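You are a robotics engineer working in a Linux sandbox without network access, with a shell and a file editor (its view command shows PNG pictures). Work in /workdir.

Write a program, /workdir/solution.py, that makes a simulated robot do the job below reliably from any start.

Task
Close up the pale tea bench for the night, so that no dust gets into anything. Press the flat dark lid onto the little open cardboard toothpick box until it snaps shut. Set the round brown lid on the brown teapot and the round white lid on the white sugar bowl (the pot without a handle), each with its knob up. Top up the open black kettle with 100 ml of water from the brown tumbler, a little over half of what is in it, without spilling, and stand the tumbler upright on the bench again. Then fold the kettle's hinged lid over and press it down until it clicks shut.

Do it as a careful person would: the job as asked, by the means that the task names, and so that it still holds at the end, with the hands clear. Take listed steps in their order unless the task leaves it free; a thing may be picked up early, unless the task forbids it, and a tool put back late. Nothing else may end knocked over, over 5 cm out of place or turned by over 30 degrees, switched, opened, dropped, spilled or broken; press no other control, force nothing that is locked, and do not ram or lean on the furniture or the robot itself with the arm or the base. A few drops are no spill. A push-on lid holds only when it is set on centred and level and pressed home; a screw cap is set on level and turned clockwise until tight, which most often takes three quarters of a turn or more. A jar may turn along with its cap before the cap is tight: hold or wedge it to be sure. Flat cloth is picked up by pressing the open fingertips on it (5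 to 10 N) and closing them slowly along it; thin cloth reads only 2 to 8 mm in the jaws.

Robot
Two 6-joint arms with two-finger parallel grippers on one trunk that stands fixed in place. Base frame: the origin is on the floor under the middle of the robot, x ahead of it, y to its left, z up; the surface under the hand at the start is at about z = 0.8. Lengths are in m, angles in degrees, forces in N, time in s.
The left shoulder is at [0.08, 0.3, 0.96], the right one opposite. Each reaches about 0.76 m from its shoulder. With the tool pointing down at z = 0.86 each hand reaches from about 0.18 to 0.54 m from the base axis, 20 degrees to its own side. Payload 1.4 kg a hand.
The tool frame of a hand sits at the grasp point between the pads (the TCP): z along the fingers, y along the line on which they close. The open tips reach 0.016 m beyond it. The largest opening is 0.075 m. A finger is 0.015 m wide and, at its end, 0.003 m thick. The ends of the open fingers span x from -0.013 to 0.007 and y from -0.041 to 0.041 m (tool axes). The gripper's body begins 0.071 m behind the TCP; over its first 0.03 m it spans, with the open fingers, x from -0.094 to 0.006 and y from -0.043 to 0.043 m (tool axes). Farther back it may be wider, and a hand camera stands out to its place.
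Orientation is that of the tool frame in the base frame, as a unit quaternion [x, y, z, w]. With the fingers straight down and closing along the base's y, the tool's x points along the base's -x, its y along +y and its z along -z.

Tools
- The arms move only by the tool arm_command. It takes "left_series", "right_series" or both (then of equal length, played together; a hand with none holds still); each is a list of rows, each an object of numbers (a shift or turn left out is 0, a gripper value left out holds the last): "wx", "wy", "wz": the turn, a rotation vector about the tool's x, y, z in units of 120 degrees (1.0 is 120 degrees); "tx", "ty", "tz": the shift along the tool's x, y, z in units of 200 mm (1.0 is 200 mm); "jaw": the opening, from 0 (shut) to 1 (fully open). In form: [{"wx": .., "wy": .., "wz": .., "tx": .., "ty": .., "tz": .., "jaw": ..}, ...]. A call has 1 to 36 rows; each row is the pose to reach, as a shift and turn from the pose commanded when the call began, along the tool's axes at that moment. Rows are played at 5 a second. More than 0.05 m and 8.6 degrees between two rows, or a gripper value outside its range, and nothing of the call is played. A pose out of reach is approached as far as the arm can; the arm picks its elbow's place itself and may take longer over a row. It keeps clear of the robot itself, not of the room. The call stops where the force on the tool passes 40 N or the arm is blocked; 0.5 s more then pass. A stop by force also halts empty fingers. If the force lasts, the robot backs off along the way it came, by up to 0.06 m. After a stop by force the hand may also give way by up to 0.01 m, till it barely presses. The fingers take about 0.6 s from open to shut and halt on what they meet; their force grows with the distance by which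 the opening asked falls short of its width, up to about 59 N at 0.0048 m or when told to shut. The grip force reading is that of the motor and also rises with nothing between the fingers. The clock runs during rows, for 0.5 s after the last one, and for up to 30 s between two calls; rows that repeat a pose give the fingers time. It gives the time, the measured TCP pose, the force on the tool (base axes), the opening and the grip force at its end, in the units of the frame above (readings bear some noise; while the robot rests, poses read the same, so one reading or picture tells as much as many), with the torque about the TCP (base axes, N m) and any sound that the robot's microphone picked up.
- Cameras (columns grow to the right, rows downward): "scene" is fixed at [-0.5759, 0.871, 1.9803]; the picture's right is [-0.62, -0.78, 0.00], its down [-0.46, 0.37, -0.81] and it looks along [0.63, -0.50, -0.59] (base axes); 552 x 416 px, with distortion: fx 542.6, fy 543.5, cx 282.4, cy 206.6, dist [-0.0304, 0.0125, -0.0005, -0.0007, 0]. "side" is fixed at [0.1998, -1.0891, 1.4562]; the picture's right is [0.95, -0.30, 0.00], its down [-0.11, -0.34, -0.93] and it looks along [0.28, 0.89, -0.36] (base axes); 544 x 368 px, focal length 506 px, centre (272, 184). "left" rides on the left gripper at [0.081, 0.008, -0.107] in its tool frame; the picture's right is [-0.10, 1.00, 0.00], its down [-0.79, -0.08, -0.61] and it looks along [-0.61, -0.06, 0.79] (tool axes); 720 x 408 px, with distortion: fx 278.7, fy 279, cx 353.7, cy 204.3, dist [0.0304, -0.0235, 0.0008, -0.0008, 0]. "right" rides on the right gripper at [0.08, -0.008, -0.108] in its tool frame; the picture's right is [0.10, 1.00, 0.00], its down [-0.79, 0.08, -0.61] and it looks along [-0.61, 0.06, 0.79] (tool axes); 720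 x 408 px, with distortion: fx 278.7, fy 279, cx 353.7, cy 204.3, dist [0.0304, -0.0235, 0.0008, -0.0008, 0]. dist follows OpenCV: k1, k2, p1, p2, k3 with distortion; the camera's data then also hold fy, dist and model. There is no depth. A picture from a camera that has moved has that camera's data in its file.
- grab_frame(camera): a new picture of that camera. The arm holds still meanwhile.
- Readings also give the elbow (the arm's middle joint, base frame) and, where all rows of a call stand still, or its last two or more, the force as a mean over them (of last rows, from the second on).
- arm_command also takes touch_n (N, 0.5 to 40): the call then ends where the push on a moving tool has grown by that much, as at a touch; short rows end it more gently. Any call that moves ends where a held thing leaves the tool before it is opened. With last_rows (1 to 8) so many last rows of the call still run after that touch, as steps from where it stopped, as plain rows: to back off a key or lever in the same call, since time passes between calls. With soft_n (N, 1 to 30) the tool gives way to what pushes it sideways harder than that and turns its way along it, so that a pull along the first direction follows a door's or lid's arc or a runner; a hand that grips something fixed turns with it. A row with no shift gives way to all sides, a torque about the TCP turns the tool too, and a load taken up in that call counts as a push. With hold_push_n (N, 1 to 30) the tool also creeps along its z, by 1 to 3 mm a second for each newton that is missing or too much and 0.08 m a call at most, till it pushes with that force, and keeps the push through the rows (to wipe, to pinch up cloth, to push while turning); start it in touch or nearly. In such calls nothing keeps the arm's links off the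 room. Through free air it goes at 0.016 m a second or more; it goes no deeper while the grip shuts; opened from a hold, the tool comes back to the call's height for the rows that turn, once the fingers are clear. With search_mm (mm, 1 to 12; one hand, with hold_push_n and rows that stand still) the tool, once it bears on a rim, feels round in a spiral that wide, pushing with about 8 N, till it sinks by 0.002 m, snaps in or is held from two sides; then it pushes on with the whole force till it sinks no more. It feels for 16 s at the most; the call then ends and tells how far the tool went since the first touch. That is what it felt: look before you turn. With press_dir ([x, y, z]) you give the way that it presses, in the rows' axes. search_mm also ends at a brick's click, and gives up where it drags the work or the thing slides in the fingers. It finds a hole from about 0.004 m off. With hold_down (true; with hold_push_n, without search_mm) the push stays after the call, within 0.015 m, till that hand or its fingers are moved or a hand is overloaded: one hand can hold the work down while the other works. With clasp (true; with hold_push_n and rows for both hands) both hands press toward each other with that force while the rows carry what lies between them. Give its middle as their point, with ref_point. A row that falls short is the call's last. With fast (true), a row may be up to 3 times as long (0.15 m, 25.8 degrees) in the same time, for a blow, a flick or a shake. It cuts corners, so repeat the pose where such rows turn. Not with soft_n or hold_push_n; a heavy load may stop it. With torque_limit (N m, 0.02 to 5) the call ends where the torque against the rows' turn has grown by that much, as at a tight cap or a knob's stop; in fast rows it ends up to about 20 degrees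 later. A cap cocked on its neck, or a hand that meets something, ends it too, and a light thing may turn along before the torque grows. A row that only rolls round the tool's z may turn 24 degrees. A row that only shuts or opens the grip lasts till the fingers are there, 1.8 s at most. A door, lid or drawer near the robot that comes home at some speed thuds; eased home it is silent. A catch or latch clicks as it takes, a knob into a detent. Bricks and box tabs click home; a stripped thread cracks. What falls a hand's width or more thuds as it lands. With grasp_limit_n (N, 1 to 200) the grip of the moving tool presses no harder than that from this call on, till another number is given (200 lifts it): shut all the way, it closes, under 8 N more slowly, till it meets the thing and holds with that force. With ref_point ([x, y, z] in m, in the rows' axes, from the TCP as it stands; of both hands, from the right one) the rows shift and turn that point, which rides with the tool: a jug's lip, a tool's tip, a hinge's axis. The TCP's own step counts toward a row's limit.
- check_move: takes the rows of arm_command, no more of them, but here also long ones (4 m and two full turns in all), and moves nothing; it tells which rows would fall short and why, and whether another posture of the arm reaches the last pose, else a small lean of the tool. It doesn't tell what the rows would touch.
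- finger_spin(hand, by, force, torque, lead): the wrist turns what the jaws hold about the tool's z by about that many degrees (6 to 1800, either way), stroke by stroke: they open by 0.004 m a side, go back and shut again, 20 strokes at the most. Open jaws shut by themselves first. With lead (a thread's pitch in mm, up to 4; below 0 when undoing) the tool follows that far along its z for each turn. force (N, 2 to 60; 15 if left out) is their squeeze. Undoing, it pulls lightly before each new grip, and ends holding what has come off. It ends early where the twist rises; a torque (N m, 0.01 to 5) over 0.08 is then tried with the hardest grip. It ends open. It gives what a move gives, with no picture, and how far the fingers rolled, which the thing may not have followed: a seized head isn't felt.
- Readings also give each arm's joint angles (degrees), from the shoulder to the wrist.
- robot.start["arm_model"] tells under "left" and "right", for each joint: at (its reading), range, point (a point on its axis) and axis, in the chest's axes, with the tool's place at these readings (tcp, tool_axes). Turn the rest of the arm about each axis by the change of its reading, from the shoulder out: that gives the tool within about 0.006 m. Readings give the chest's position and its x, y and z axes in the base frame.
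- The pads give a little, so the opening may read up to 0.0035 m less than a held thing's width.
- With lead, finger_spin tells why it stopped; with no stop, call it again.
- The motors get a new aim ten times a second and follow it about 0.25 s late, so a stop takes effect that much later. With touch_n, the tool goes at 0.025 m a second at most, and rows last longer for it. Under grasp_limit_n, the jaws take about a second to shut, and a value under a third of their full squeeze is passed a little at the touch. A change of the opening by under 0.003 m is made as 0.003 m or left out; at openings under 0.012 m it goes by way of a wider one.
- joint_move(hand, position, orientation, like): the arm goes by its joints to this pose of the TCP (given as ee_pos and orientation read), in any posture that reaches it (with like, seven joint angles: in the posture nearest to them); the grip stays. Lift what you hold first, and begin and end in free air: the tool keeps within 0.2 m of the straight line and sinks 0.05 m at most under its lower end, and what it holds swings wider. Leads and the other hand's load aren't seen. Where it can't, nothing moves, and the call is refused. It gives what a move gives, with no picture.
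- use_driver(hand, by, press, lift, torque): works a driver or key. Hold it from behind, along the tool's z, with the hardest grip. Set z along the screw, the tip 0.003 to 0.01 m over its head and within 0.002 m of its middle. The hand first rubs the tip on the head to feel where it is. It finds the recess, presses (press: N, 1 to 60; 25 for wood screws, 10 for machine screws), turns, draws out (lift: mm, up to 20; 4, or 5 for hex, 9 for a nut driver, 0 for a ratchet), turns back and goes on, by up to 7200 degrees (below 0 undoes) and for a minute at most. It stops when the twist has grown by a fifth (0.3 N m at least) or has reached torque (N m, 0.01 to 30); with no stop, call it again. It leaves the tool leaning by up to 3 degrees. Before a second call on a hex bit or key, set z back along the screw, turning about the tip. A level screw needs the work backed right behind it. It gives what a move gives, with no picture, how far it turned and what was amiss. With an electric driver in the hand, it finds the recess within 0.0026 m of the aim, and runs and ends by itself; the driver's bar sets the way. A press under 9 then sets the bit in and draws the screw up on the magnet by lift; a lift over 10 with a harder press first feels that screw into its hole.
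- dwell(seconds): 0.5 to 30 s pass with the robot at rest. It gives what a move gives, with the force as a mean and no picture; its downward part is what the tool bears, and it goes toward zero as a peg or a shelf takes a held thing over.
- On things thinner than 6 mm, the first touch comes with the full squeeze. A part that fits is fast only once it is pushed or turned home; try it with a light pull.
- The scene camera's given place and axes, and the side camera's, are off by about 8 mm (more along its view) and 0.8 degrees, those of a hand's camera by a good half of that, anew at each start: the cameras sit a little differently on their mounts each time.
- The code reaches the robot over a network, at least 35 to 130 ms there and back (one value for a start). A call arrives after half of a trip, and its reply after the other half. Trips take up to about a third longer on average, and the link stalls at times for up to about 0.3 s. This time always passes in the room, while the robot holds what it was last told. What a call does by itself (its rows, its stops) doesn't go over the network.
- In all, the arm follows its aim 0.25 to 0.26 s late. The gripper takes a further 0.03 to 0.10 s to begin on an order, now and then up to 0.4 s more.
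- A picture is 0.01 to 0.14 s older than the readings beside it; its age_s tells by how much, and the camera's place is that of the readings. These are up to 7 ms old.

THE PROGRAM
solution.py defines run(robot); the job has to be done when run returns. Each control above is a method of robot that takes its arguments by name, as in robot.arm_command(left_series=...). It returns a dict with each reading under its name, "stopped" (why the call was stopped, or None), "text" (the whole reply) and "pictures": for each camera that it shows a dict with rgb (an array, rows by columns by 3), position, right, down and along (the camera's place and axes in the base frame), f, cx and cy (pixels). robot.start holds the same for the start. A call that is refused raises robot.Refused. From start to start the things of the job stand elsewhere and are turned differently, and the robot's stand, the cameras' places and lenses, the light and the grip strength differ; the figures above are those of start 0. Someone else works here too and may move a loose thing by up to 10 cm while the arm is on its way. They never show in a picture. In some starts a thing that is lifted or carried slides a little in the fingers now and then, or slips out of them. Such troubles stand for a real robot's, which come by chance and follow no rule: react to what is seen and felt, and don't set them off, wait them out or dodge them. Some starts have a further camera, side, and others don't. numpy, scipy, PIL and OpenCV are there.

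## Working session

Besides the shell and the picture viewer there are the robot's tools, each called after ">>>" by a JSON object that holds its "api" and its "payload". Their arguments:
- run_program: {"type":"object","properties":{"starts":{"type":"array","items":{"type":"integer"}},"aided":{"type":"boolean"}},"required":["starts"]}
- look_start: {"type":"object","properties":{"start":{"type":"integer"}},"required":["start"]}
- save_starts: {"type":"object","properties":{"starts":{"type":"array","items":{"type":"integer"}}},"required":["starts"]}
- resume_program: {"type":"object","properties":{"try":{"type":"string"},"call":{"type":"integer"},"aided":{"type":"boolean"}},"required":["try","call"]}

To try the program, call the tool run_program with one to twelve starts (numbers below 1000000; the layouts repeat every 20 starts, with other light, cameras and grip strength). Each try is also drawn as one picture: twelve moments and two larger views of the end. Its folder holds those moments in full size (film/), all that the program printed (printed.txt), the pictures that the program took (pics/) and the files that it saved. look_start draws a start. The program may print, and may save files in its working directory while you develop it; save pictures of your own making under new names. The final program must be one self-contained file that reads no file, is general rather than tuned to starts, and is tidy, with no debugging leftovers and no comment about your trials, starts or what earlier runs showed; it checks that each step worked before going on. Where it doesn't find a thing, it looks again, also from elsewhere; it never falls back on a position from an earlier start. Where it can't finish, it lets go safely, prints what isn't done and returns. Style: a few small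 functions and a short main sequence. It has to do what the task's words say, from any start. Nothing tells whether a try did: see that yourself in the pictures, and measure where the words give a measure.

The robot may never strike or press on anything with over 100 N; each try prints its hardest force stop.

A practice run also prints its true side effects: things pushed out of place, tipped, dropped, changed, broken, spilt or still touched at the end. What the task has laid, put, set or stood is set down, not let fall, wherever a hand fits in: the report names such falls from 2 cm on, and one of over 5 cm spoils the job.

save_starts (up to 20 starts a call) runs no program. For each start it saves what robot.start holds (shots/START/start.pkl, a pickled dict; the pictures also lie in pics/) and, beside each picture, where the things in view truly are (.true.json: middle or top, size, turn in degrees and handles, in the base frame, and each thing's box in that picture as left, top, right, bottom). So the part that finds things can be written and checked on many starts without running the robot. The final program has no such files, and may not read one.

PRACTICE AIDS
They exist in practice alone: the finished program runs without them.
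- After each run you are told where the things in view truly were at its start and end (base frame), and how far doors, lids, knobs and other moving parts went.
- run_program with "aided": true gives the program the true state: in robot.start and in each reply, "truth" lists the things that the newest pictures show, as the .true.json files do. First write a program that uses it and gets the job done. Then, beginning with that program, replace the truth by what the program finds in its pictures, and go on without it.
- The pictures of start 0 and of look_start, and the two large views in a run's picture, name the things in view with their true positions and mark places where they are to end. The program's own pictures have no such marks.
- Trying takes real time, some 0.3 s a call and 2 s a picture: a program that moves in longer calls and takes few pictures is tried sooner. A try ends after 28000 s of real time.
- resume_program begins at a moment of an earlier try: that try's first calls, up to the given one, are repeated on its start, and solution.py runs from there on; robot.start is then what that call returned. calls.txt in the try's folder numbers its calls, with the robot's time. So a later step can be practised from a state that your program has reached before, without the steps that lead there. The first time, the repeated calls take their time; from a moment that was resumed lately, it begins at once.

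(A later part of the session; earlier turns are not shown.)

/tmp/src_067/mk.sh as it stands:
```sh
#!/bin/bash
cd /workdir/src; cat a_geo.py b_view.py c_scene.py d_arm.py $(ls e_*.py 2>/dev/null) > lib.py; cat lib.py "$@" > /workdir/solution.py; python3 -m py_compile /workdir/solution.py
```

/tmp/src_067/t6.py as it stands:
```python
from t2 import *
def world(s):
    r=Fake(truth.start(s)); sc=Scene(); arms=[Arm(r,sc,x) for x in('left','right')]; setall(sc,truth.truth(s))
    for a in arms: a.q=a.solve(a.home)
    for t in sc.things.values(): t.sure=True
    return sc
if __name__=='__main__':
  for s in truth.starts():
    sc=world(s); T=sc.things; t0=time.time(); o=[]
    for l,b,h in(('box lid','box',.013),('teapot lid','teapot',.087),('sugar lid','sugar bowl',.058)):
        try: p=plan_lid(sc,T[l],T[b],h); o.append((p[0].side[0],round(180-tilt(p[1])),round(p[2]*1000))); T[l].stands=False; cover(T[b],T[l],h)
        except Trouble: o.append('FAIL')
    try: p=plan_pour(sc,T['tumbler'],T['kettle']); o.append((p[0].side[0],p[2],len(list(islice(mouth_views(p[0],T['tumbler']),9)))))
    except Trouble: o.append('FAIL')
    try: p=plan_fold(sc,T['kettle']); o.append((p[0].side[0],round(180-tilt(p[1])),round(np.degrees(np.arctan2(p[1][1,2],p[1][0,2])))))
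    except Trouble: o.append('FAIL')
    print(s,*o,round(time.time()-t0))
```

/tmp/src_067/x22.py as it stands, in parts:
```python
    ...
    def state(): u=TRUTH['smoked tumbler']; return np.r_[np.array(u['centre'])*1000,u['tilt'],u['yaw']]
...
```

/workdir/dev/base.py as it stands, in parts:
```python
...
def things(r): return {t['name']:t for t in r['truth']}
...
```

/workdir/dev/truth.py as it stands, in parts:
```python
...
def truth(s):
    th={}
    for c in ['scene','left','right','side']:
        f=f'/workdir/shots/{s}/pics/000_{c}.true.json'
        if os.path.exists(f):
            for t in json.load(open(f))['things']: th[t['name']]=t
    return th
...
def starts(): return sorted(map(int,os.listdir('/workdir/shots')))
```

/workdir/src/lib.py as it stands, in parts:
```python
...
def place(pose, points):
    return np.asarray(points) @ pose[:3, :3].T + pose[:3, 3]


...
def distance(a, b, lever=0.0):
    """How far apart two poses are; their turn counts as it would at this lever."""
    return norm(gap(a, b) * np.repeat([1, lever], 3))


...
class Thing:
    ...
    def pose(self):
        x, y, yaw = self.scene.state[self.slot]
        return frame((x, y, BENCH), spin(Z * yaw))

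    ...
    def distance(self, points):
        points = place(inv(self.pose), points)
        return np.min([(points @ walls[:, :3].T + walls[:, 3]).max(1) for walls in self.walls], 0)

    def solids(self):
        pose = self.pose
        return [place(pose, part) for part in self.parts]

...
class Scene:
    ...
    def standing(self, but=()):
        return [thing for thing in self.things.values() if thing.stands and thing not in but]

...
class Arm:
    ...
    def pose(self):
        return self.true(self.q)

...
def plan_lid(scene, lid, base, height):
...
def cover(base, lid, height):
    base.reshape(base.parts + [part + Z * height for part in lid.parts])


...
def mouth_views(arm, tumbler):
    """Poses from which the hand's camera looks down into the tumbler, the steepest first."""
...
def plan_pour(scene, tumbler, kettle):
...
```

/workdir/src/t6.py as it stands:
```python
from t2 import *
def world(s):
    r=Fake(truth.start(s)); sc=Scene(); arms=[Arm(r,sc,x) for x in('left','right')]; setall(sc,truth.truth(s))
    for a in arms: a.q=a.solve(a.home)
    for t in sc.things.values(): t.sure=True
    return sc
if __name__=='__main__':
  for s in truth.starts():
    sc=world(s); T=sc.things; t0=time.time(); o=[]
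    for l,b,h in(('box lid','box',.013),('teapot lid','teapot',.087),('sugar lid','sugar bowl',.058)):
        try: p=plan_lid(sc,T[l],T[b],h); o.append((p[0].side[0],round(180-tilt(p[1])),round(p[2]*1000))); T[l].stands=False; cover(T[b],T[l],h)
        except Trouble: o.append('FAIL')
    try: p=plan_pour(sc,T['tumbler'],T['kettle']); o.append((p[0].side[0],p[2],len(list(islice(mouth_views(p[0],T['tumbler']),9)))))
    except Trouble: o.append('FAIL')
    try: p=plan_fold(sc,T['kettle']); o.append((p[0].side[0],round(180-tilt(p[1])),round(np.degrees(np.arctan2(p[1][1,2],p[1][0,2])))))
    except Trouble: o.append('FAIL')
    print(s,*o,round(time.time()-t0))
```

```bash
cd /workdir/src; export OMP_NUM_THREADS=1
cat > t99.py <<'E'
"feasibility with randomly moved things: t99.py n seed things..."
from t6 import *
N,seed=int(sys.argv[1]),int(sys.argv[2]); rng=np.random.default_rng(seed); S=[s for s in truth.starts() if s<20]
for name in sys.argv[3:]:
  res=[]
  for k in range(N):
    s=S[k%len(S)]; sc=world(s); T=sc.things; t=T[name]; keep=sc.state.copy()
    order=[('box lid','box',.013),('teapot lid','teapot',.087),('sugar lid','sugar bowl',.058)]
    for l,b,h in order:
        if name in (l,b): break
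        T[l].stands=False; cover(T[b],T[l],h)
    while True:
        sc.state=keep.copy(); a=rng.uniform(0,6.283); d=rng.uniform(.04,.1); sc.state[t.slot[:2]]+=d*np.array([np.cos(a),np.sin(a)])
        pts=np.vstack(t.solids())
        gapp=min(o.distance(pts).min() for o in sc.standing([t])); y=place(inv(T['kettle'].pose),pts)[:,1]
        if gapp>.012 and y.min()>-.265 and y.max()<.12: break
    try:
        if name=='tumbler':
            p=plan_pour(sc,t,T['kettle']); out='ok' if len(list(islice(mouth_views(p[0],t),2))) else 'NOVIEW'
        else: plan_lid(sc,T[l],T[b],h); out='ok'
    except Trouble: out='FAIL'
    res.append(out=='ok')
    if out!='ok': print(name,s,'at',t.pose[:2,3]*1000,'from',keep[t.slot[:2]]*1000,'rel kettle',(inv(T['kettle'].pose)@t.pose)[:2,3]*1000,'gap %.0f'%(gapp*1000),out,flush=True)
  print(name,np.mean(res),len(res),flush=True)
E
./mk.sh; cp lib.py /tmp/lib_mc.py; nohup python3 t99.py 38 5 tumbler "sugar bowl" teapot "sugar lid" "teapot lid" > /tmp/mc.txt 2>&1 &
sleep 5; tail -5 /workdir/solution.py
```

```text
    with suppress(Trouble):
        survey(scene, scene.things.values(), least=3)
    undone = [title for title, *step in STEPS if not persist(scene, *step)]
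    persist(scene, clear_hands)
    print("Not done: " + "; ".join(undone) if undone else "The tea bench is closed up.")
```

>>> {"api": "run_program", "payload": {"starts": [105,106,107,108,109,110,111,112,113,114,115,116]}}

```text
start 105: the program ran to its end; ended at 448 s after 241 calls; force stops 0; side effects: none; picture: runs/071_start105/film.png
truly, at the start (base frame, m): empty toothpick box middle [0.421, 0.052, 0.81], turned 134.0 degrees; teapot lid middle [0.4, -0.205, 0.816], turned -101.0 degrees; brown teapot middle [0.587, -0.277, 0.847], turned -155.0 degrees; sugar bowl lid middle [0.416, -0.056, 0.818], turned -46.0 degrees; sugar bowl middle [0.58, -0.07, 0.832], turned 90.0 degrees; smoked tumbler middle [0.58, 0.28, 0.865], turned 90.0 degrees; kettle middle [0.64, 0.087, 0.914], turned -90.0 degrees; kettle lid middle [0.641, 0.065, 1.072], turned to 82.0 degrees (shut 0.0, open 82.0); white guest towel middle [0.474, 0.34, 0.812], its own corners [[0.528, 0.278, 0.803], [0.531, 0.283, 0.809], [0.553, 0.297, 0.807], [0.529, 0.276, 0.819]], 29% lying open; toothpick box lid middle [0.43, 0.18, 0.804], turned 90.0 degrees; blue teacup middle [0.5, -0.55, 0.836], turned -140.0 degrees; kettle switch middle [0.543, 0.063, 0.838], turned to 0.0 degrees (shut 0.0, open 14.0); kettle base middle [0.64, 0.118, 0.811], turned -90.0 degrees; towel warmer switch middle [0.588, 0.54, 0.834], turned to -7.0 degrees (shut -7.0, open 7.0); tea tray middle [0.54, -0.64, 0.825], turned 90.0 degrees; teaspoon middle [0.61, -0.65, 0.816], turned 95.0 degrees
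truly, at the end (base frame, m): empty toothpick box middle [0.43, 0.05, 0.81], turned 133.0 degrees; teapot lid middle [0.586, -0.277, 0.903], turned -71.0 degrees; brown teapot middle [0.587, -0.277, 0.847], turned -155.0 degrees; sugar bowl lid middle [0.581, -0.07, 0.876], turned -76.0 degrees; sugar bowl middle [0.58, -0.07, 0.832], turned 90.0 degrees; smoked tumbler middle [0.584, 0.279, 0.865], turned 90.0 degrees; kettle middle [0.64, 0.087, 0.914], turned -90.0 degrees; tea bench top [0.58, -0.15, 0.8], turned 90.0 degrees; kettle lid middle [0.64, 0.115, 1.015], turned to -0.0 degrees (shut 0.0, open 82.0); white guest towel middle [0.474, 0.34, 0.812], its own corners [[0.528, 0.278, 0.803], [0.531, 0.283, 0.809], [0.553, 0.297, 0.807], [0.529, 0.276, 0.819]], 29% lying open; toothpick box lid middle [0.43, 0.05, 0.817], turned 133.0 degrees; blue teacup middle [0.5, -0.55, 0.836], turned -140.0 degrees; kettle switch middle [0.543, 0.063, 0.838], turned to 0.0 degrees (shut 0.0, open 14.0)
truly, parts that move: kettle lid turns from 0 (shut) to 82 (open) degrees: 82 at the start, -0 to 82 on the way, -0 at the end; kettle switch turns from 0 (shut) to 14 (open) degrees: 0 at the start, 0 to 0 on the way, 0 at the end; towel warmer switch turns from -7 (shut) to 7 (open) degrees: -7 at the start, -7 to -7 on the way, -7 at the end; dial turns from 0 (shut) to 355 (open) degrees: 0 at the start, 0 to 0 on the way, 0 at the end; teapot cupboard left door turns from 0 (shut) to 95 (open) degrees: 0 at the start, 0 to 0 on the way, 0 at the end; towel warmer door turns from 0 (shut) to 110 (open) degrees: 0 at the start, 0 to 0 on the way, 0 at the end
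Poured 98 ml into the kettle.
The tea bench is closed up.

start 106: the program ran to its end; ended at 434 s after 244 calls; force stops 0; side effects: none; picture: runs/071_start106/film.png
truly, at the start (base frame, m): empty toothpick box middle [0.464, 0.141, 0.81], turned 110.0 degrees; teapot lid middle [0.504, -0.13, 0.816], turned 112.0 degrees; brown teapot middle [0.653, -0.272, 0.847], turned -13.0 degrees; sugar bowl lid middle [0.46, 0.015, 0.818], turned 53.0 degrees; sugar bowl middle [0.7, -0.071, 0.832], turned -81.0 degrees; smoked tumbler middle [0.63, 0.33, 0.865], turned 90.0 degrees; kettle middle [0.69, 0.137, 0.914], turned -90.0 degrees; tea bench top [0.63, -0.1, 0.8], turned 90.0 degrees; kettle lid middle [0.691, 0.115, 1.072], turned to 82.0 degrees (shut 0.0, open 82.0); toothpick box lid middle [0.48, 0.23, 0.804], turned 90.0 degrees; white guest towel middle [0.524, 0.39, 0.812], its own corners [[0.578, 0.328, 0.803], [0.581, 0.333, 0.809], [0.603, 0.347, 0.807], [0.579, 0.326, 0.819]], 29% lying open; blue teacup middle [0.55, -0.5, 0.836], turned -140.0 degrees; kettle switch middle [0.593, 0.113, 0.838], turned to 0.0 degrees (shut 0.0, open 14.0); kettle base middle [0.69, 0.168, 0.811], turned -90.0 degrees; tea tray middle [0.59, -0.59, 0.825], turned 90.0 degrees; towel warmer switch middle [0.638, 0.59, 0.834], turned to -7.0 degrees (shut -7.0, open 7.0)
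truly, at the end (base frame, m): empty toothpick box middle [0.467, 0.151, 0.81], turned 111.0 degrees; teapot lid middle [0.656, -0.274, 0.903], turned 82.0 degrees; brown teapot middle [0.653, -0.272, 0.847], turned -12.0 degrees; sugar bowl lid middle [0.7, -0.071, 0.876], turned 4.0 degrees; sugar bowl middle [0.7, -0.071, 0.832], turned -81.0 degrees; smoked tumbler middle [0.638, 0.333, 0.865], turned 86.0 degrees; kettle middle [0.69, 0.137, 0.914], turned -90.0 degrees; tea bench top [0.63, -0.1, 0.8], turned 90.0 degrees; kettle lid middle [0.69, 0.165, 1.015], turned to -0.0 degrees (shut 0.0, open 82.0); toothpick box lid middle [0.467, 0.151, 0.817], turned 111.0 degrees; white guest towel middle [0.524, 0.39, 0.812], its own corners [[0.578, 0.328, 0.803], [0.581, 0.333, 0.809], [0.603, 0.347, 0.807], [0.579, 0.326, 0.819]], 29% lying open; blue teacup middle [0.55, -0.5, 0.836], turned -140.0 degrees; kettle switch middle [0.593, 0.113, 0.838], turned to 0.0 degrees (shut 0.0, open 14.0)
truly, parts that move: kettle lid turns from 0 (shut) to 82 (open) degrees: 82 at the start, -0 to 82 on the way, -0 at the end; kettle switch turns from 0 (shut) to 14 (open) degrees: 0 at the start, 0 to 0 on the way, 0 at the end; towel warmer switch turns from -7 (shut) to 7 (open) degrees: -7 at the start, -7 to -7 on the way, -7 at the end; teapot cupboard left door turns from 0 (shut) to 95 (open) degrees: 0 at the start, 0 to 0 on the way, 0 at the end; dial turns from 0 (shut) to 355 (open) degrees: 0 at the start, 0 to 0 on the way, 0 at the end; towel warmer door turns from 0 (shut) to 110 (open) degrees: 0 at the start, 0 to 0 on the way, 0 at the end
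Poured 91 ml into the kettle.
The tea bench is closed up.

start 107: the program ran to its end; ended at 449 s after 238 calls; force stops 0; side effects: none; picture: runs/071_start107/film.png
truly, at the start (base frame, m): empty toothpick box middle [0.355, 0.043, 0.81], turned -153.0 degrees; teapot lid middle [0.35, -0.208, 0.816], turned 177.0 degrees; brown teapot middle [0.536, -0.255, 0.847], turned -38.0 degrees; sugar bowl lid middle [0.341, -0.078, 0.818], turned 84.0 degrees; sugar bowl middle [0.53, -0.07, 0.832], turned 90.0 degrees; smoked tumbler middle [0.53, 0.28, 0.865], turned 90.0 degrees; kettle middle [0.59, 0.087, 0.914], turned -90.0 degrees; kettle lid middle [0.591, 0.065, 1.072], turned to 82.0 degrees (shut 0.0, open 82.0); white guest towel middle [0.424, 0.34, 0.812], its own corners [[0.478, 0.278, 0.803], [0.481, 0.283, 0.809], [0.503, 0.297, 0.807], [0.479, 0.276, 0.819]], 29% lying open; toothpick box lid middle [0.38, 0.18, 0.804], turned 90.0 degrees; blue teacup middle [0.45, -0.55, 0.836], turned -140.0 degrees; kettle switch middle [0.493, 0.063, 0.838], turned to 0.0 degrees (shut 0.0, open 14.0); kettle base middle [0.59, 0.118, 0.811], turned -90.0 degrees; towel warmer switch middle [0.538, 0.54, 0.834], turned to -7.0 degrees (shut -7.0, open 7.0); tea tray middle [0.49, -0.64, 0.825], turned 90.0 degrees; tea strainer middle [0.76, -0.4, 0.824], turned 98.0 degrees
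truly, at the end (base frame, m): empty toothpick box middle [0.359, 0.05, 0.81], turned -154.0 degrees; teapot lid middle [0.54, -0.256, 0.903], turned 87.0 degrees; brown teapot middle [0.536, -0.255, 0.847], turned -38.0 degrees; sugar bowl lid middle [0.531, -0.07, 0.876], turned 39.0 degrees; sugar bowl middle [0.53, -0.07, 0.832], turned 90.0 degrees; smoked tumbler middle [0.532, 0.278, 0.865], turned 87.0 degrees; kettle middle [0.59, 0.086, 0.914], turned -90.0 degrees; tea bench top [0.53, -0.15, 0.8], turned 90.0 degrees; kettle lid middle [0.591, 0.114, 1.015], turned to -0.0 degrees (shut 0.0, open 82.0); white guest towel middle [0.424, 0.34, 0.812], its own corners [[0.478, 0.278, 0.803], [0.481, 0.283, 0.809], [0.503, 0.297, 0.807], [0.479, 0.276, 0.819]], 29% lying open; toothpick box lid middle [0.359, 0.05, 0.817], turned 27.0 degrees; blue teacup middle [0.45, -0.55, 0.836], turned -140.0 degrees; kettle switch middle [0.494, 0.062, 0.838], turned to 0.0 degrees (shut 0.0, open 14.0); towel warmer switch middle [0.538, 0.54, 0.834], turned to -7.0 degrees (shut -7.0, open 7.0); kettle base middle [0.59, 0.118, 0.811], turned -90.0 degrees
truly, parts that move: kettle lid turns from 0 (shut) to 82 (open) degrees: 82 at the start, -0 to 82 on the way, -0 at the end; kettle switch turns from 0 (shut) to 14 (open) degrees: 0 at the start, 0 to 0 on the way, 0 at the end; towel warmer switch turns from -7 (shut) to 7 (open) degrees: -7 at the start, -7 to -7 on the way, -7 at the end; dial turns from 0 (shut) to 355 (open) degrees: 0 at the start, 0 to 0 on the way, 0 at the end; teapot cupboard left door turns from 0 (shut) to 95 (open) degrees: 0 at the start, 0 to 0 on the way, 0 at the end
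Poured 99 ml into the kettle.
The tea bench is closed up.

start 108: the program ran to its end; ended at 439 s after 245 calls; force stops 0; side effects: none; picture: runs/071_start108/film.png
truly, at the start (base frame, m): empty toothpick box middle [0.366, 0.134, 0.81], turned 55.0 degrees; teapot lid middle [0.439, -0.142, 0.816], turned 4.0 degrees; brown teapot middle [0.417, -0.281, 0.847], turned 163.0 degrees; sugar bowl lid middle [0.376, 0.024, 0.818], turned 70.0 degrees; sugar bowl middle [0.617, -0.053, 0.832], turned 69.0 degrees; smoked tumbler middle [0.48, 0.33, 0.865], turned 90.0 degrees; kettle middle [0.54, 0.137, 0.914], turned -90.0 degrees; tea bench top [0.48, -0.1, 0.8], turned 90.0 degrees; kettle lid middle [0.541, 0.115, 1.072], turned to 82.0 degrees (shut 0.0, open 82.0); toothpick box lid middle [0.33, 0.23, 0.804], turned 90.0 degrees; white guest towel middle [0.374, 0.39, 0.812], its own corners [[0.428, 0.328, 0.803], [0.431, 0.333, 0.809], [0.453, 0.347, 0.807], [0.429, 0.326, 0.819]], 29% lying open; blue teacup middle [0.4, -0.5, 0.836], turned -140.0 degrees; kettle switch middle [0.443, 0.113, 0.838], turned to 0.0 degrees (shut 0.0, open 14.0); kettle base middle [0.54, 0.168, 0.811], turned -90.0 degrees; tea tray middle [0.44, -0.59, 0.825], turned 90.0 degrees; towel warmer switch middle [0.488, 0.59, 0.834], turned to -7.0 degrees (shut -7.0, open 7.0)
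truly, at the end (base frame, m): empty toothpick box middle [0.376, 0.138, 0.81], turned 55.0 degrees; teapot lid middle [0.414, -0.279, 0.903], turned -130.0 degrees; brown teapot middle [0.417, -0.281, 0.847], turned 163.0 degrees; sugar bowl lid middle [0.618, -0.053, 0.876], turned 41.0 degrees; sugar bowl middle [0.617, -0.053, 0.832], turned 69.0 degrees; smoked tumbler middle [0.483, 0.331, 0.865], turned 90.0 degrees; kettle middle [0.54, 0.137, 0.914], turned -90.0 degrees; tea bench top [0.48, -0.1, 0.8], turned 90.0 degrees; kettle lid middle [0.541, 0.165, 1.015], turned to -0.0 degrees (shut 0.0, open 82.0); white guest towel middle [0.374, 0.39, 0.812], its own corners [[0.428, 0.328, 0.803], [0.431, 0.333, 0.809], [0.453, 0.347, 0.807], [0.429, 0.326, 0.819]], 29% lying open; toothpick box lid middle [0.376, 0.138, 0.817], turned 55.0 degrees; blue teacup middle [0.4, -0.5, 0.836], turned -140.0 degrees; kettle switch middle [0.443, 0.112, 0.838], turned to 0.0 degrees (shut 0.0, open 14.0); kettle base middle [0.54, 0.168, 0.811], turned -90.0 degrees; tea tray middle [0.44, -0.59, 0.825], turned 90.0 degrees; teaspoon middle [0.51, -0.6, 0.816], turned 95.0 degrees
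truly, parts that move: kettle lid turns from 0 (shut) to 82 (open) degrees: 82 at the start, -0 to 82 on the way, -0 at the end; kettle switch turns from 0 (shut) to 14 (open) degrees: 0 at the start, 0 to 0 on the way, 0 at the end; towel warmer switch turns from -7 (shut) to 7 (open) degrees: -7 at the start, -7 to -7 on the way, -7 at the end; dial turns from 0 (shut) to 355 (open) degrees: 0 at the start, 0 to 0 on the way, 0 at the end
Poured 98 ml into the kettle.
The tea bench is closed up.

start 109: the program ran to its end; ended at 573 s after 342 calls; force stops 0; side effects: none; picture: runs/071_start109/film.png
truly, at the start (base frame, m): empty toothpick box middle [0.384, 0.052, 0.81], turned -66.0 degrees; teapot lid middle [0.418, -0.354, 0.816], turned 138.0 degrees; brown teapot middle [0.61, -0.285, 0.847], turned -14.0 degrees; sugar bowl lid middle [0.431, -0.068, 0.818], turned 84.0 degrees; sugar bowl middle [0.579, -0.141, 0.832], turned 6.0 degrees; smoked tumbler middle [0.58, 0.23, 0.865], turned 90.0 degrees; kettle middle [0.64, 0.037, 0.914], turned -90.0 degrees; kettle lid middle [0.641, 0.015, 1.072], turned to 82.0 degrees (shut 0.0, open 82.0); white guest towel middle [0.474, 0.29, 0.812], its own corners [[0.528, 0.228, 0.803], [0.531, 0.233, 0.809], [0.553, 0.247, 0.807], [0.529, 0.226, 0.819]], 29% lying open; toothpick box lid middle [0.43, 0.13, 0.804], turned 90.0 degrees; towel warmer switch middle [0.588, 0.49, 0.834], turned to -7.0 degrees (shut -7.0, open 7.0); blue teacup middle [0.5, -0.6, 0.836], turned -140.0 degrees; kettle switch middle [0.543, 0.013, 0.838], turned to 0.0 degrees (shut 0.0, open 14.0); kettle base middle [0.64, 0.068, 0.811], turned -90.0 degrees; towel chest top drawer middle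 [0.565, 0.56, 0.646], slid to 0.0 (shut 0.0, open 0.37); towel warmer door middle [0.587, 0.639, 0.999], turned to 0.0 degrees (shut 0.0, open 110.0)
truly, at the end (base frame, m): empty toothpick box middle [0.391, 0.048, 0.81], turned -66.0 degrees; teapot lid middle [0.616, -0.286, 0.903], turned -147.0 degrees; brown teapot middle [0.61, -0.285, 0.847], turned -14.0 degrees; sugar bowl lid middle [0.58, -0.14, 0.876], turned 82.0 degrees; sugar bowl middle [0.579, -0.141, 0.832], turned 5.0 degrees; smoked tumbler middle [0.584, 0.229, 0.865], turned 90.0 degrees; kettle middle [0.64, 0.036, 0.914], turned -90.0 degrees; tea bench top [0.58, -0.2, 0.8], turned 90.0 degrees; kettle lid middle [0.64, 0.064, 1.015], turned to -0.0 degrees (shut 0.0, open 82.0); white guest towel middle [0.474, 0.29, 0.812], its own corners [[0.528, 0.228, 0.803], [0.531, 0.233, 0.809], [0.553, 0.247, 0.807], [0.529, 0.226, 0.819]], 29% lying open; toothpick box lid middle [0.391, 0.048, 0.817], turned 114.0 degrees; towel warmer switch middle [0.588, 0.49, 0.834], turned to -7.0 degrees (shut -7.0, open 7.0); blue teacup middle [0.5, -0.6, 0.836], turned -140.0 degrees; kettle switch middle [0.543, 0.012, 0.838], turned to 0.0 degrees (shut 0.0, open 14.0)
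truly, parts that move: kettle lid turns from 0 (shut) to 82 (open) degrees: 82 at the start, -0 to 82 on the way, -0 at the end; towel warmer switch turns from -7 (shut) to 7 (open) degrees: -7 at the start, -7 to -7 on the way, -7 at the end; kettle switch turns from 0 (shut) to 14 (open) degrees: 0 at the start, 0 to 0 on the way, 0 at the end; towel chest top drawer slides from 0 (shut) to 370 (open) mm: 0 at the start, 0 to 0 on the way, 0 at the end; towel warmer door turns from 0 (shut) to 110 (open) degrees: 0 at the start, 0 to 0 on the way, 0 at the end; dial turns from 0 (shut) to 355 (open) degrees: 0 at the start, 0 to 0 on the way, 0 at the end; teapot cupboard left door turns from 0 (shut) to 95 (open) degrees: 0 at the start, 0 to 0 on the way, 0 at the end; teapot cupboard right door turns from 0 (shut) to 95 (open) degrees: 0 at the start, 0 to 0 on the way, 0 at the end
Trouble: the teapot lid isn't where it was
Poured 101 ml into the kettle.
The tea bench is closed up.

start 110: the program ran to its end; ended at 422 s after 246 calls; force stops 0; side effects: none; picture: runs/071_start110/film.png
truly, at the start (base frame, m): empty toothpick box middle [0.519, 0.035, 0.81], turned 163.0 degrees; teapot lid middle [0.462, -0.27, 0.816], turned -160.0 degrees; brown teapot middle [0.65, -0.346, 0.847], turned -168.0 degrees; sugar bowl lid middle [0.471, -0.097, 0.818], turned -84.0 degrees; sugar bowl middle [0.63, -0.12, 0.832], turned 90.0 degrees; smoked tumbler middle [0.63, 0.23, 0.865], turned 90.0 degrees; kettle middle [0.69, 0.037, 0.914], turned -90.0 degrees; tea bench top [0.63, -0.2, 0.8], turned 90.0 degrees; kettle lid middle [0.691, 0.015, 1.072], turned to 82.0 degrees (shut 0.0, open 82.0); white guest towel middle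 [0.524, 0.29, 0.812], its own corners [[0.578, 0.228, 0.803], [0.581, 0.233, 0.809], [0.603, 0.247, 0.807], [0.579, 0.226, 0.819]], 29% lying open; toothpick box lid middle [0.48, 0.13, 0.804], turned 90.0 degrees; blue teacup middle [0.55, -0.6, 0.836], turned -140.0 degrees; kettle switch middle [0.593, 0.013, 0.838], turned to 0.0 degrees (shut 0.0, open 14.0); kettle base middle [0.69, 0.068, 0.811], turned -90.0 degrees; towel chest top drawer middle [0.615, 0.56, 0.646], slid to 0.0 (shut 0.0, open 0.37); towel warmer door middle [0.637, 0.639, 0.999], turned to 0.0 degrees (shut 0.0, open 110.0)
truly, at the end (base frame, m): empty toothpick box middle [0.528, 0.029, 0.81], turned 163.0 degrees; teapot lid middle [0.649, -0.347, 0.903], turned 156.0 degrees; brown teapot middle [0.65, -0.346, 0.847], turned -168.0 degrees; sugar bowl lid middle [0.633, -0.119, 0.876], turned -115.0 degrees; sugar bowl middle [0.632, -0.119, 0.832], turned 89.0 degrees; smoked tumbler middle [0.634, 0.229, 0.865], turned 90.0 degrees; kettle middle [0.689, 0.037, 0.914], turned -90.0 degrees; tea bench top [0.63, -0.2, 0.8], turned 90.0 degrees; kettle lid middle [0.69, 0.065, 1.015], turned to -0.0 degrees (shut 0.0, open 82.0); white guest towel middle [0.524, 0.29, 0.812], its own corners [[0.578, 0.228, 0.803], [0.581, 0.233, 0.809], [0.603, 0.247, 0.807], [0.579, 0.226, 0.819]], 29% lying open; toothpick box lid middle [0.528, 0.029, 0.817], turned 162.0 degrees
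truly, parts that move: kettle lid turns from 0 (shut) to 82 (open) degrees: 82 at the start, -0 to 82 on the way, -0 at the end; kettle switch turns from 0 (shut) to 14 (open) degrees: 0 at the start, 0 to 0 on the way, 0 at the end; towel chest top drawer slides from 0 (shut) to 370 (open) mm: 0 at the start, 0 to 0 on the way, 0 at the end; towel warmer door turns from 0 (shut) to 110 (open) degrees: 0 at the start, 0 to 0 on the way, 0 at the end; towel warmer switch turns from -7 (shut) to 7 (open) degrees: -7 at the start, -7 to -7 on the way, -7 at the end; teapot cupboard left door turns from 0 (shut) to 95 (open) degrees: 0 at the start, 0 to 0 on the way, 0 at the end; dial turns from 0 (shut) to 355 (open) degrees: 0 at the start, 0 to 0 on the way, 0 at the end
Poured 97 ml into the kettle.
The tea bench is closed up.

start 111: the program ran to its end; ended at 448 s after 243 calls; force stops 0; side effects: none; picture: runs/071_start111/film.png
truly, at the start (base frame, m): empty toothpick box middle [0.394, 0.008, 0.81], turned 34.0 degrees; teapot lid middle [0.472, -0.279, 0.816], turned -177.0 degrees; brown teapot middle [0.602, -0.318, 0.847], turned -84.0 degrees; sugar bowl lid middle [0.417, -0.103, 0.818], turned 153.0 degrees; sugar bowl middle [0.542, -0.137, 0.832], turned -1.0 degrees; smoked tumbler middle [0.53, 0.23, 0.865], turned 90.0 degrees; kettle middle [0.59, 0.037, 0.914], turned -90.0 degrees; kettle lid middle [0.591, 0.015, 1.072], turned to 82.0 degrees (shut 0.0, open 82.0); white guest towel middle [0.424, 0.29, 0.812], its own corners [[0.478, 0.228, 0.803], [0.481, 0.233, 0.809], [0.503, 0.247, 0.807], [0.479, 0.226, 0.819]], 29% lying open; toothpick box lid middle [0.38, 0.13, 0.804], turned 90.0 degrees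; towel warmer switch middle [0.538, 0.49, 0.834], turned to -7.0 degrees (shut -7.0, open 7.0); blue teacup middle [0.45, -0.6, 0.836], turned -140.0 degrees; kettle switch middle [0.493, 0.013, 0.838], turned to 0.0 degrees (shut 0.0, open 14.0); kettle base middle [0.59, 0.068, 0.811], turned -90.0 degrees; towel chest top drawer middle [0.515, 0.56, 0.646], slid to 0.0 (shut 0.0, open 0.37); tea strainer middle [0.76, -0.45, 0.824], turned 98.0 degrees
truly, at the end (base frame, m): empty toothpick box middle [0.404, 0.008, 0.81], turned 34.0 degrees; teapot lid middle [0.604, -0.32, 0.903], turned -132.0 degrees; brown teapot middle [0.602, -0.318, 0.847], turned -84.0 degrees; sugar bowl lid middle [0.543, -0.137, 0.876], turned 138.0 degrees; sugar bowl middle [0.542, -0.137, 0.832], turned 0.0 degrees; smoked tumbler middle [0.534, 0.228, 0.865], turned 90.0 degrees; kettle middle [0.59, 0.036, 0.914], turned -90.0 degrees; tea bench top [0.53, -0.2, 0.8], turned 90.0 degrees; kettle lid middle [0.591, 0.064, 1.015], turned to -0.0 degrees (shut 0.0, open 82.0); white guest towel middle [0.424, 0.29, 0.812], its own corners [[0.478, 0.228, 0.803], [0.481, 0.233, 0.809], [0.503, 0.247, 0.807], [0.479, 0.226, 0.819]], 29% lying open; towel warmer switch middle [0.538, 0.49, 0.834], turned to -7.0 degrees (shut -7.0, open 7.0); toothpick box lid middle [0.404, 0.008, 0.817], turned 34.0 degrees; blue teacup middle [0.45, -0.6, 0.836], turned -140.0 degrees; kettle switch middle [0.494, 0.012, 0.838], turned to 0.0 degrees (shut 0.0, open 14.0); towel warmer door middle [0.537, 0.639, 0.999], turned to 0.0 degrees (shut 0.0, open 110.0)
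truly, parts that move: kettle lid turns from 0 (shut) to 82 (open) degrees: 82 at the start, -0 to 82 on the way, -0 at the end; towel warmer switch turns from -7 (shut) to 7 (open) degrees: -7 at the start, -7 to -7 on the way, -7 at the end; kettle switch turns from 0 (shut) to 14 (open) degrees: 0 at the start, 0 to 0 on the way, 0 at the end; towel chest top drawer slides from 0 (shut) to 370 (open) mm: 0 at the start, 0 to 0 on the way, 0 at the end; towel warmer door turns from 0 (shut) to 110 (open) degrees: 0 at the start, 0 to 0 on the way, 0 at the end; dial turns from 0 (shut) to 355 (open) degrees: 0 at the start, 0 to 0 on the way, 0 at the end; teapot cupboard left door turns from 0 (shut) to 95 (open) degrees: 0 at the start, 0 to 0 on the way, 0 at the end
Poured 100 ml into the kettle.
The tea bench is closed up.

start 112: the program ran to its end; ended at 419 s after 245 calls; force stops 0; side effects: none; picture: runs/071_start112/film.png
truly, at the start (base frame, m): empty toothpick box middle [0.287, 0.19, 0.81], turned -155.0 degrees; teapot lid middle [0.32, -0.063, 0.816], turned 103.0 degrees; brown teapot middle [0.465, -0.219, 0.847], turned -7.0 degrees; sugar bowl lid middle [0.345, 0.086, 0.818], turned -155.0 degrees; sugar bowl middle [0.48, 0.03, 0.832], turned 90.0 degrees; smoked tumbler middle [0.48, 0.38, 0.865], turned 90.0 degrees; kettle middle [0.54, 0.187, 0.914], turned -90.0 degrees; tea bench top [0.48, -0.05, 0.8], turned 90.0 degrees; kettle lid middle [0.541, 0.165, 1.072], turned to 82.0 degrees (shut 0.0, open 82.0); toothpick box lid middle [0.33, 0.28, 0.804], turned 90.0 degrees; blue teacup middle [0.4, -0.45, 0.836], turned -140.0 degrees; white guest towel middle [0.374, 0.44, 0.812], its own corners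 [[0.428, 0.378, 0.803], [0.431, 0.383, 0.809], [0.453, 0.397, 0.807], [0.429, 0.376, 0.819]], 29% lying open; kettle switch middle [0.443, 0.163, 0.838], turned to 0.0 degrees (shut 0.0, open 14.0); tea tray middle [0.44, -0.54, 0.825], turned 90.0 degrees; kettle base middle [0.54, 0.218, 0.811], turned -90.0 degrees; teaspoon middle [0.51, -0.55, 0.816], turned 95.0 degrees
truly, at the end (base frame, m): empty toothpick box middle [0.292, 0.2, 0.81], turned -155.0 degrees; teapot lid middle [0.47, -0.219, 0.903], turned 73.0 degrees; brown teapot middle [0.465, -0.219, 0.847], turned -7.0 degrees; sugar bowl lid middle [0.48, 0.031, 0.876], turned -170.0 degrees; sugar bowl middle [0.48, 0.03, 0.832], turned 90.0 degrees; smoked tumbler middle [0.485, 0.38, 0.865], turned 90.0 degrees; kettle middle [0.539, 0.187, 0.914], turned -90.0 degrees; tea bench top [0.48, -0.05, 0.8], turned 90.0 degrees; kettle lid middle [0.54, 0.215, 1.015], turned to -0.0 degrees (shut 0.0, open 82.0); toothpick box lid middle [0.292, 0.2, 0.817], turned -155.0 degrees; white guest towel middle [0.374, 0.44, 0.812], its own corners [[0.428, 0.378, 0.803], [0.431, 0.383, 0.809], [0.453, 0.397, 0.807], [0.429, 0.376, 0.819]], 29% lying open; blue teacup middle [0.4, -0.45, 0.836], turned -140.0 degrees; kettle switch middle [0.443, 0.163, 0.838], turned to 0.0 degrees (shut 0.0, open 14.0); kettle base middle [0.54, 0.218, 0.811], turned -90.0 degrees; tea tray middle [0.44, -0.54, 0.825], turned 90.0 degrees; teaspoon middle [0.51, -0.55, 0.816], turned 95.0 degrees
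truly, parts that move: kettle lid turns from 0 (shut) to 82 (open) degrees: 82 at the start, -0 to 82 on the way, -0 at the end; kettle switch turns from 0 (shut) to 14 (open) degrees: 0 at the start, 0 to 0 on the way, 0 at the end; towel warmer switch turns from -7 (shut) to 7 (open) degrees: -7 at the start, -7 to -7 on the way, -7 at the end; dial turns from 0 (shut) to 355 (open) degrees: 0 at the start, 0 to 0 on the way, 0 at the end; teapot cupboard left door turns from 0 (shut) to 95 (open) degrees: 0 at the start, 0 to 0 on the way, 0 at the end
Poured 102 ml into the kettle.
The tea bench is closed up.

start 113: the program ran to its end; ended at 474 s after 267 calls; force stops 0; side effects: none; picture: runs/071_start113/film.png
truly, at the start (base frame, m): empty toothpick box middle [0.388, 0.148, 0.81], turned -158.0 degrees; teapot lid middle [0.429, -0.244, 0.816], turned 164.0 degrees; brown teapot middle [0.667, -0.193, 0.847], turned 83.0 degrees; sugar bowl lid middle [0.467, 0.044, 0.818], turned -150.0 degrees; sugar bowl middle [0.58, -0.02, 0.832], turned 90.0 degrees; smoked tumbler middle [0.58, 0.33, 0.865], turned 90.0 degrees; kettle middle [0.64, 0.137, 0.914], turned -90.0 degrees; tea bench top [0.58, -0.1, 0.8], turned 90.0 degrees; kettle lid middle [0.641, 0.115, 1.072], turned to 82.0 degrees (shut 0.0, open 82.0); toothpick box lid middle [0.43, 0.23, 0.804], turned 90.0 degrees; white guest towel middle [0.474, 0.39, 0.812], its own corners [[0.528, 0.328, 0.803], [0.531, 0.333, 0.809], [0.553, 0.347, 0.807], [0.529, 0.326, 0.819]], 29% lying open; blue teacup middle [0.5, -0.5, 0.836], turned -140.0 degrees; kettle switch middle [0.543, 0.113, 0.838], turned to 0.0 degrees (shut 0.0, open 14.0); kettle base middle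 [0.64, 0.168, 0.811], turned -90.0 degrees; tea tray middle [0.54, -0.59, 0.825], turned 90.0 degrees; towel warmer switch middle [0.588, 0.59, 0.834], turned to -7.0 degrees (shut -7.0, open 7.0)
truly, at the end (base frame, m): empty toothpick box middle [0.383, 0.142, 0.81], turned -159.0 degrees; teapot lid middle [0.669, -0.189, 0.903], turned -140.0 degrees; brown teapot middle [0.667, -0.193, 0.847], turned 84.0 degrees; sugar bowl lid middle [0.581, -0.02, 0.876], turned -165.0 degrees; sugar bowl middle [0.58, -0.02, 0.832], turned 90.0 degrees; smoked tumbler middle [0.584, 0.329, 0.865], turned 90.0 degrees; kettle middle [0.639, 0.137, 0.914], turned -90.0 degrees; tea bench top [0.58, -0.1, 0.8], turned 90.0 degrees; kettle lid middle [0.639, 0.165, 1.015], turned to -0.0 degrees (shut 0.0, open 82.0); toothpick box lid middle [0.383, 0.142, 0.817], turned -159.0 degrees; white guest towel middle [0.474, 0.39, 0.812], its own corners [[0.528, 0.328, 0.803], [0.531, 0.333, 0.809], [0.553, 0.347, 0.807], [0.529, 0.326, 0.819]], 29% lying open; blue teacup middle [0.5, -0.5, 0.836], turned -140.0 degrees; kettle switch middle [0.543, 0.113, 0.838], turned to 0.0 degrees (shut 0.0, open 14.0)
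truly, parts that move: kettle lid turns from 0 (shut) to 82 (open) degrees: 82 at the start, 0 to 82 on the way, -0 at the end; kettle switch turns from 0 (shut) to 14 (open) degrees: 0 at the start, 0 to 0 on the way, 0 at the end; towel warmer switch turns from -7 (shut) to 7 (open) degrees: -7 at the start, -7 to -7 on the way, -7 at the end; teapot cupboard left door turns from 0 (shut) to 95 (open) degrees: 0 at the start, 0 to 0 on the way, 0 at the end; dial turns from 0 (shut) to 355 (open) degrees: 0 at the start, 0 to 0 on the way, 0 at the end
Trouble: the teapot lid isn't where it was
Poured 96 ml into the kettle.
The tea bench is closed up.

start 114: the program ran to its end; ended at 463 s after 252 calls; force stops 0; side effects: none; picture: runs/071_start114/film.png
truly, at the start (base frame, m): empty toothpick box middle [0.444, 0.067, 0.81], turned -107.0 degrees; teapot lid middle [0.386, -0.322, 0.816], turned 145.0 degrees; brown teapot middle [0.577, -0.328, 0.847], turned 67.0 degrees; sugar bowl lid middle [0.356, -0.17, 0.818], turned -55.0 degrees; sugar bowl middle [0.44, -0.054, 0.832], turned -3.0 degrees; smoked tumbler middle [0.53, 0.23, 0.865], turned 90.0 degrees; kettle middle [0.59, 0.037, 0.914], turned -90.0 degrees; tea bench top [0.53, -0.2, 0.8], turned 90.0 degrees; kettle lid middle [0.591, 0.015, 1.072], turned to 82.0 degrees (shut 0.0, open 82.0); white guest towel middle [0.424, 0.29, 0.812], its own corners [[0.478, 0.228, 0.803], [0.481, 0.233, 0.809], [0.503, 0.247, 0.807], [0.479, 0.226, 0.819]], 29% lying open; toothpick box lid middle [0.38, 0.13, 0.804], turned 90.0 degrees; towel warmer switch middle [0.538, 0.49, 0.834], turned to -7.0 degrees (shut -7.0, open 7.0); blue teacup middle [0.45, -0.6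, 0.836], turned -140.0 degrees; kettle switch middle [0.493, 0.013, 0.838], turned to 0.0 degrees (shut 0.0, open 14.0); kettle base middle [0.59, 0.068, 0.811], turned -90.0 degrees; towel warmer door middle [0.537, 0.639, 0.999], turned to 0.0 degrees (shut 0.0, open 110.0)
truly, at the end (base frame, m): empty toothpick box middle [0.446, 0.056, 0.81], turned -108.0 degrees; teapot lid middle [0.58, -0.326, 0.903], turned -155.0 degrees; brown teapot middle [0.577, -0.328, 0.847], turned 67.0 degrees; sugar bowl lid middle [0.441, -0.054, 0.876], turned -40.0 degrees; sugar bowl middle [0.44, -0.054, 0.832], turned -3.0 degrees; smoked tumbler middle [0.533, 0.23, 0.865], turned 91.0 degrees; kettle middle [0.59, 0.036, 0.914], turned -90.0 degrees; tea bench top [0.53, -0.2, 0.8], turned 90.0 degrees; kettle lid middle [0.591, 0.064, 1.015], turned to -0.0 degrees (shut 0.0, open 82.0); white guest towel middle [0.424, 0.29, 0.812], its own corners [[0.478, 0.228, 0.803], [0.481, 0.233, 0.809], [0.503, 0.247, 0.807], [0.479, 0.226, 0.819]], 29% lying open; toothpick box lid middle [0.446, 0.056, 0.817], turned 73.0 degrees; towel warmer switch middle [0.538, 0.49, 0.834], turned to -7.0 degrees (shut -7.0, open 7.0); blue teacup middle [0.45, -0.6, 0.836], turned -140.0 degrees; kettle switch middle [0.494, 0.012, 0.838], turned to 0.0 degrees (shut 0.0, open 14.0); towel warmer door middle [0.537, 0.639, 0.999], turned to 0.0 degrees (shut 0.0, open 110.0)
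truly, parts that move: kettle lid turns from 0 (shut) to 82 (open) degrees: 82 at the start, -0 to 82 on the way, -0 at the end; towel warmer switch turns from -7 (shut) to 7 (open) degrees: -7 at the start, -7 to -7 on the way, -7 at the end; kettle switch turns from 0 (shut) to 14 (open) degrees: 0 at the start, 0 to 0 on the way, 0 at the end; towel warmer door turns from 0 (shut) to 110 (open) degrees: 0 at the start, 0 to 0 on the way, 0 at the end; dial turns from 0 (shut) to 355 (open) degrees: 0 at the start, 0 to 0 on the way, 0 at the end; teapot cupboard left door turns from 0 (shut) to 95 (open) degrees: 0 at the start, 0 to 0 on the way, 0 at the end
Poured 92 ml into the kettle.
The tea bench is closed up.

start 115: the program ran to its end; ended at 469 s after 245 calls; force stops 0; side effects: none; picture: runs/071_start115/film.png
truly, at the start (base frame, m): empty toothpick box middle [0.374, 0.082, 0.81], turned 91.0 degrees; teapot lid middle [0.406, -0.327, 0.816], turned -80.0 degrees; brown teapot middle [0.644, -0.24, 0.847], turned 8.0 degrees; sugar bowl lid middle [0.455, -0.03, 0.818], turned 154.0 degrees; sugar bowl middle [0.609, -0.095, 0.832], turned -110.0 degrees; smoked tumbler middle [0.58, 0.28, 0.865], turned 90.0 degrees; kettle middle [0.64, 0.087, 0.914], turned -90.0 degrees; tea bench top [0.58, -0.15, 0.8], turned 90.0 degrees; kettle lid middle [0.641, 0.065, 1.072], turned to 82.0 degrees (shut 0.0, open 82.0); white guest towel middle [0.474, 0.34, 0.812], its own corners [[0.528, 0.278, 0.803], [0.531, 0.283, 0.809], [0.553, 0.297, 0.807], [0.529, 0.276, 0.819]], 29% lying open; toothpick box lid middle [0.43, 0.18, 0.804], turned 90.0 degrees; blue teacup middle [0.5, -0.55, 0.836], turned -140.0 degrees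; kettle switch middle [0.543, 0.063, 0.838], turned to 0.0 degrees (shut 0.0, open 14.0); towel warmer switch middle [0.588, 0.54, 0.834], turned to -7.0 degrees (shut -7.0, open 7.0); kettle base middle [0.64, 0.118, 0.811], turned -90.0 degrees; tea tray middle [0.54, -0.64, 0.825], turned 90.0 degrees
truly, at the end (base frame, m): empty toothpick box middle [0.368, 0.075, 0.81], turned 91.0 degrees; teapot lid middle [0.648, -0.241, 0.903], turned -20.0 degrees; brown teapot middle [0.645, -0.241, 0.847], turned 9.0 degrees; sugar bowl lid middle [0.61, -0.096, 0.876], turned 153.0 degrees; sugar bowl middle [0.609, -0.095, 0.832], turned -110.0 degrees; smoked tumbler middle [0.584, 0.28, 0.865], turned 90.0 degrees; kettle middle [0.639, 0.087, 0.914], turned -90.0 degrees; tea bench top [0.58, -0.15, 0.8], turned 90.0 degrees; kettle lid middle [0.64, 0.115, 1.015], turned to -0.0 degrees (shut 0.0, open 82.0); white guest towel middle [0.474, 0.34, 0.812], its own corners [[0.528, 0.278, 0.803], [0.531, 0.283, 0.809], [0.553, 0.297, 0.807], [0.529, 0.276, 0.819]], 29% lying open; toothpick box lid middle [0.368, 0.075, 0.817], turned 91.0 degrees; blue teacup middle [0.5, -0.55, 0.836], turned -140.0 degrees; kettle switch middle [0.543, 0.063, 0.838], turned to 0.0 degrees (shut 0.0, open 14.0)
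truly, parts that move: kettle lid turns from 0 (shut) to 82 (open) degrees: 82 at the start, -0 to 82 on the way, -0 at the end; kettle switch turns from 0 (shut) to 14 (open) degrees: 0 at the start, 0 to 0 on the way, 0 at the end; towel warmer switch turns from -7 (shut) to 7 (open) degrees: -7 at the start, -7 to -7 on the way, -7 at the end; teapot cupboard left door turns from 0 (shut) to 95 (open) degrees: 0 at the start, 0 to 0 on the way, 0 at the end; dial turns from 0 (shut) to 355 (open) degrees: 0 at the start, 0 to 0 on the way, 0 at the end
Poured 92 ml into the kettle.
The tea bench is closed up.

start 116: the program ran to its end; ended at 434 s after 248 calls; force stops 0; side effects: none; picture: runs/071_start116/film.png
truly, at the start (base frame, m): empty toothpick box middle [0.441, 0.213, 0.81], turned -89.0 degrees; teapot lid middle [0.34, -0.209, 0.816], turned -66.0 degrees; brown teapot middle [0.544, -0.264, 0.847], turned -22.0 degrees; sugar bowl lid middle [0.412, -0.033, 0.818], turned -118.0 degrees; sugar bowl middle [0.56, -0.1, 0.832], turned 180.0 degrees; smoked tumbler middle [0.53, 0.33, 0.865], turned 90.0 degrees; kettle middle [0.59, 0.137, 0.914], turned -90.0 degrees; tea bench top [0.53, -0.1, 0.8], turned 90.0 degrees; kettle lid middle [0.591, 0.115, 1.072], turned to 82.0 degrees (shut 0.0, open 82.0); toothpick box lid middle [0.38, 0.23, 0.804], turned 90.0 degrees; white guest towel middle [0.424, 0.39, 0.812], its own corners [[0.478, 0.328, 0.803], [0.481, 0.333, 0.809], [0.503, 0.347, 0.807], [0.479, 0.326, 0.819]], 29% lying open; blue teacup middle [0.45, -0.5, 0.836], turned -140.0 degrees; kettle switch middle [0.493, 0.113, 0.838], turned to 0.0 degrees (shut 0.0, open 14.0); kettle base middle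 [0.59, 0.168, 0.811], turned -90.0 degrees; tea tray middle [0.49, -0.59, 0.825], turned 90.0 degrees; towel warmer switch middle [0.538, 0.59, 0.834], turned to -7.0 degrees (shut -7.0, open 7.0)
truly, at the end (base frame, m): empty toothpick box middle [0.445, 0.107, 0.81], turned -89.0 degrees; teapot lid middle [0.549, -0.265, 0.903], turned -6.0 degrees; brown teapot middle [0.544, -0.264, 0.847], turned -22.0 degrees; sugar bowl lid middle [0.561, -0.1, 0.876], turned -134.0 degrees; sugar bowl middle [0.56, -0.1, 0.832], turned 180.0 degrees; smoked tumbler middle [0.533, 0.329, 0.865], turned 90.0 degrees; kettle middle [0.589, 0.137, 0.914], turned -90.0 degrees; tea bench top [0.53, -0.1, 0.8], turned 90.0 degrees; kettle lid middle [0.59, 0.165, 1.015], turned to -0.0 degrees (shut 0.0, open 82.0); white guest towel middle [0.424, 0.39, 0.812], its own corners [[0.478, 0.328, 0.803], [0.481, 0.333, 0.809], [0.503, 0.347, 0.807], [0.479, 0.326, 0.819]], 29% lying open; toothpick box lid middle [0.445, 0.107, 0.817], turned 91.0 degrees; blue teacup middle [0.45, -0.5, 0.836], turned -140.0 degrees; kettle switch middle [0.493, 0.113, 0.838], turned to 0.0 degrees (shut 0.0, open 14.0); kettle base middle [0.59, 0.168, 0.811], turned -90.0 degrees; tea tray middle [0.49, -0.59, 0.825], turned 90.0 degrees
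truly, parts that move: kettle lid turns from 0 (shut) to 82 (open) degrees: 82 at the start, -0 to 82 on the way, -0 at the end; kettle switch turns from 0 (shut) to 14 (open) degrees: 0 at the start, 0 to 0 on the way, 0 at the end; towel warmer switch turns from -7 (shut) to 7 (open) degrees: -7 at the start, -7 to -7 on the way, -7 at the end; teapot cupboard left door turns from 0 (shut) to 95 (open) degrees: 0 at the start, 0 to 0 on the way, 0 at the end; dial turns from 0 (shut) to 355 (open) degrees: 0 at the start, 0 to 0 on the way, 0 at the end; teapot cupboard right door turns from 0 (shut) to 95 (open) degrees: 0 at the start, 0 to 0 on the way, 0 at the end
Poured 101 ml into the kettle.
The tea bench is closed up.
```

```bash
mkdir -p /workdir/keep; cp /workdir/solution.py /workdir/keep/solution_071.py; cd /workdir; cat /tmp/mc.txt; ls runs/071_start106
```

```text
tumbler 5 at [652.8 289.3] from [580. 280.] rel kettle [-171.3   12.8] gap 55 NOVIEW
tumbler 0.9736842105263158 38
calls.txt
film
film.png
pics
printed.txt
solution.py
```

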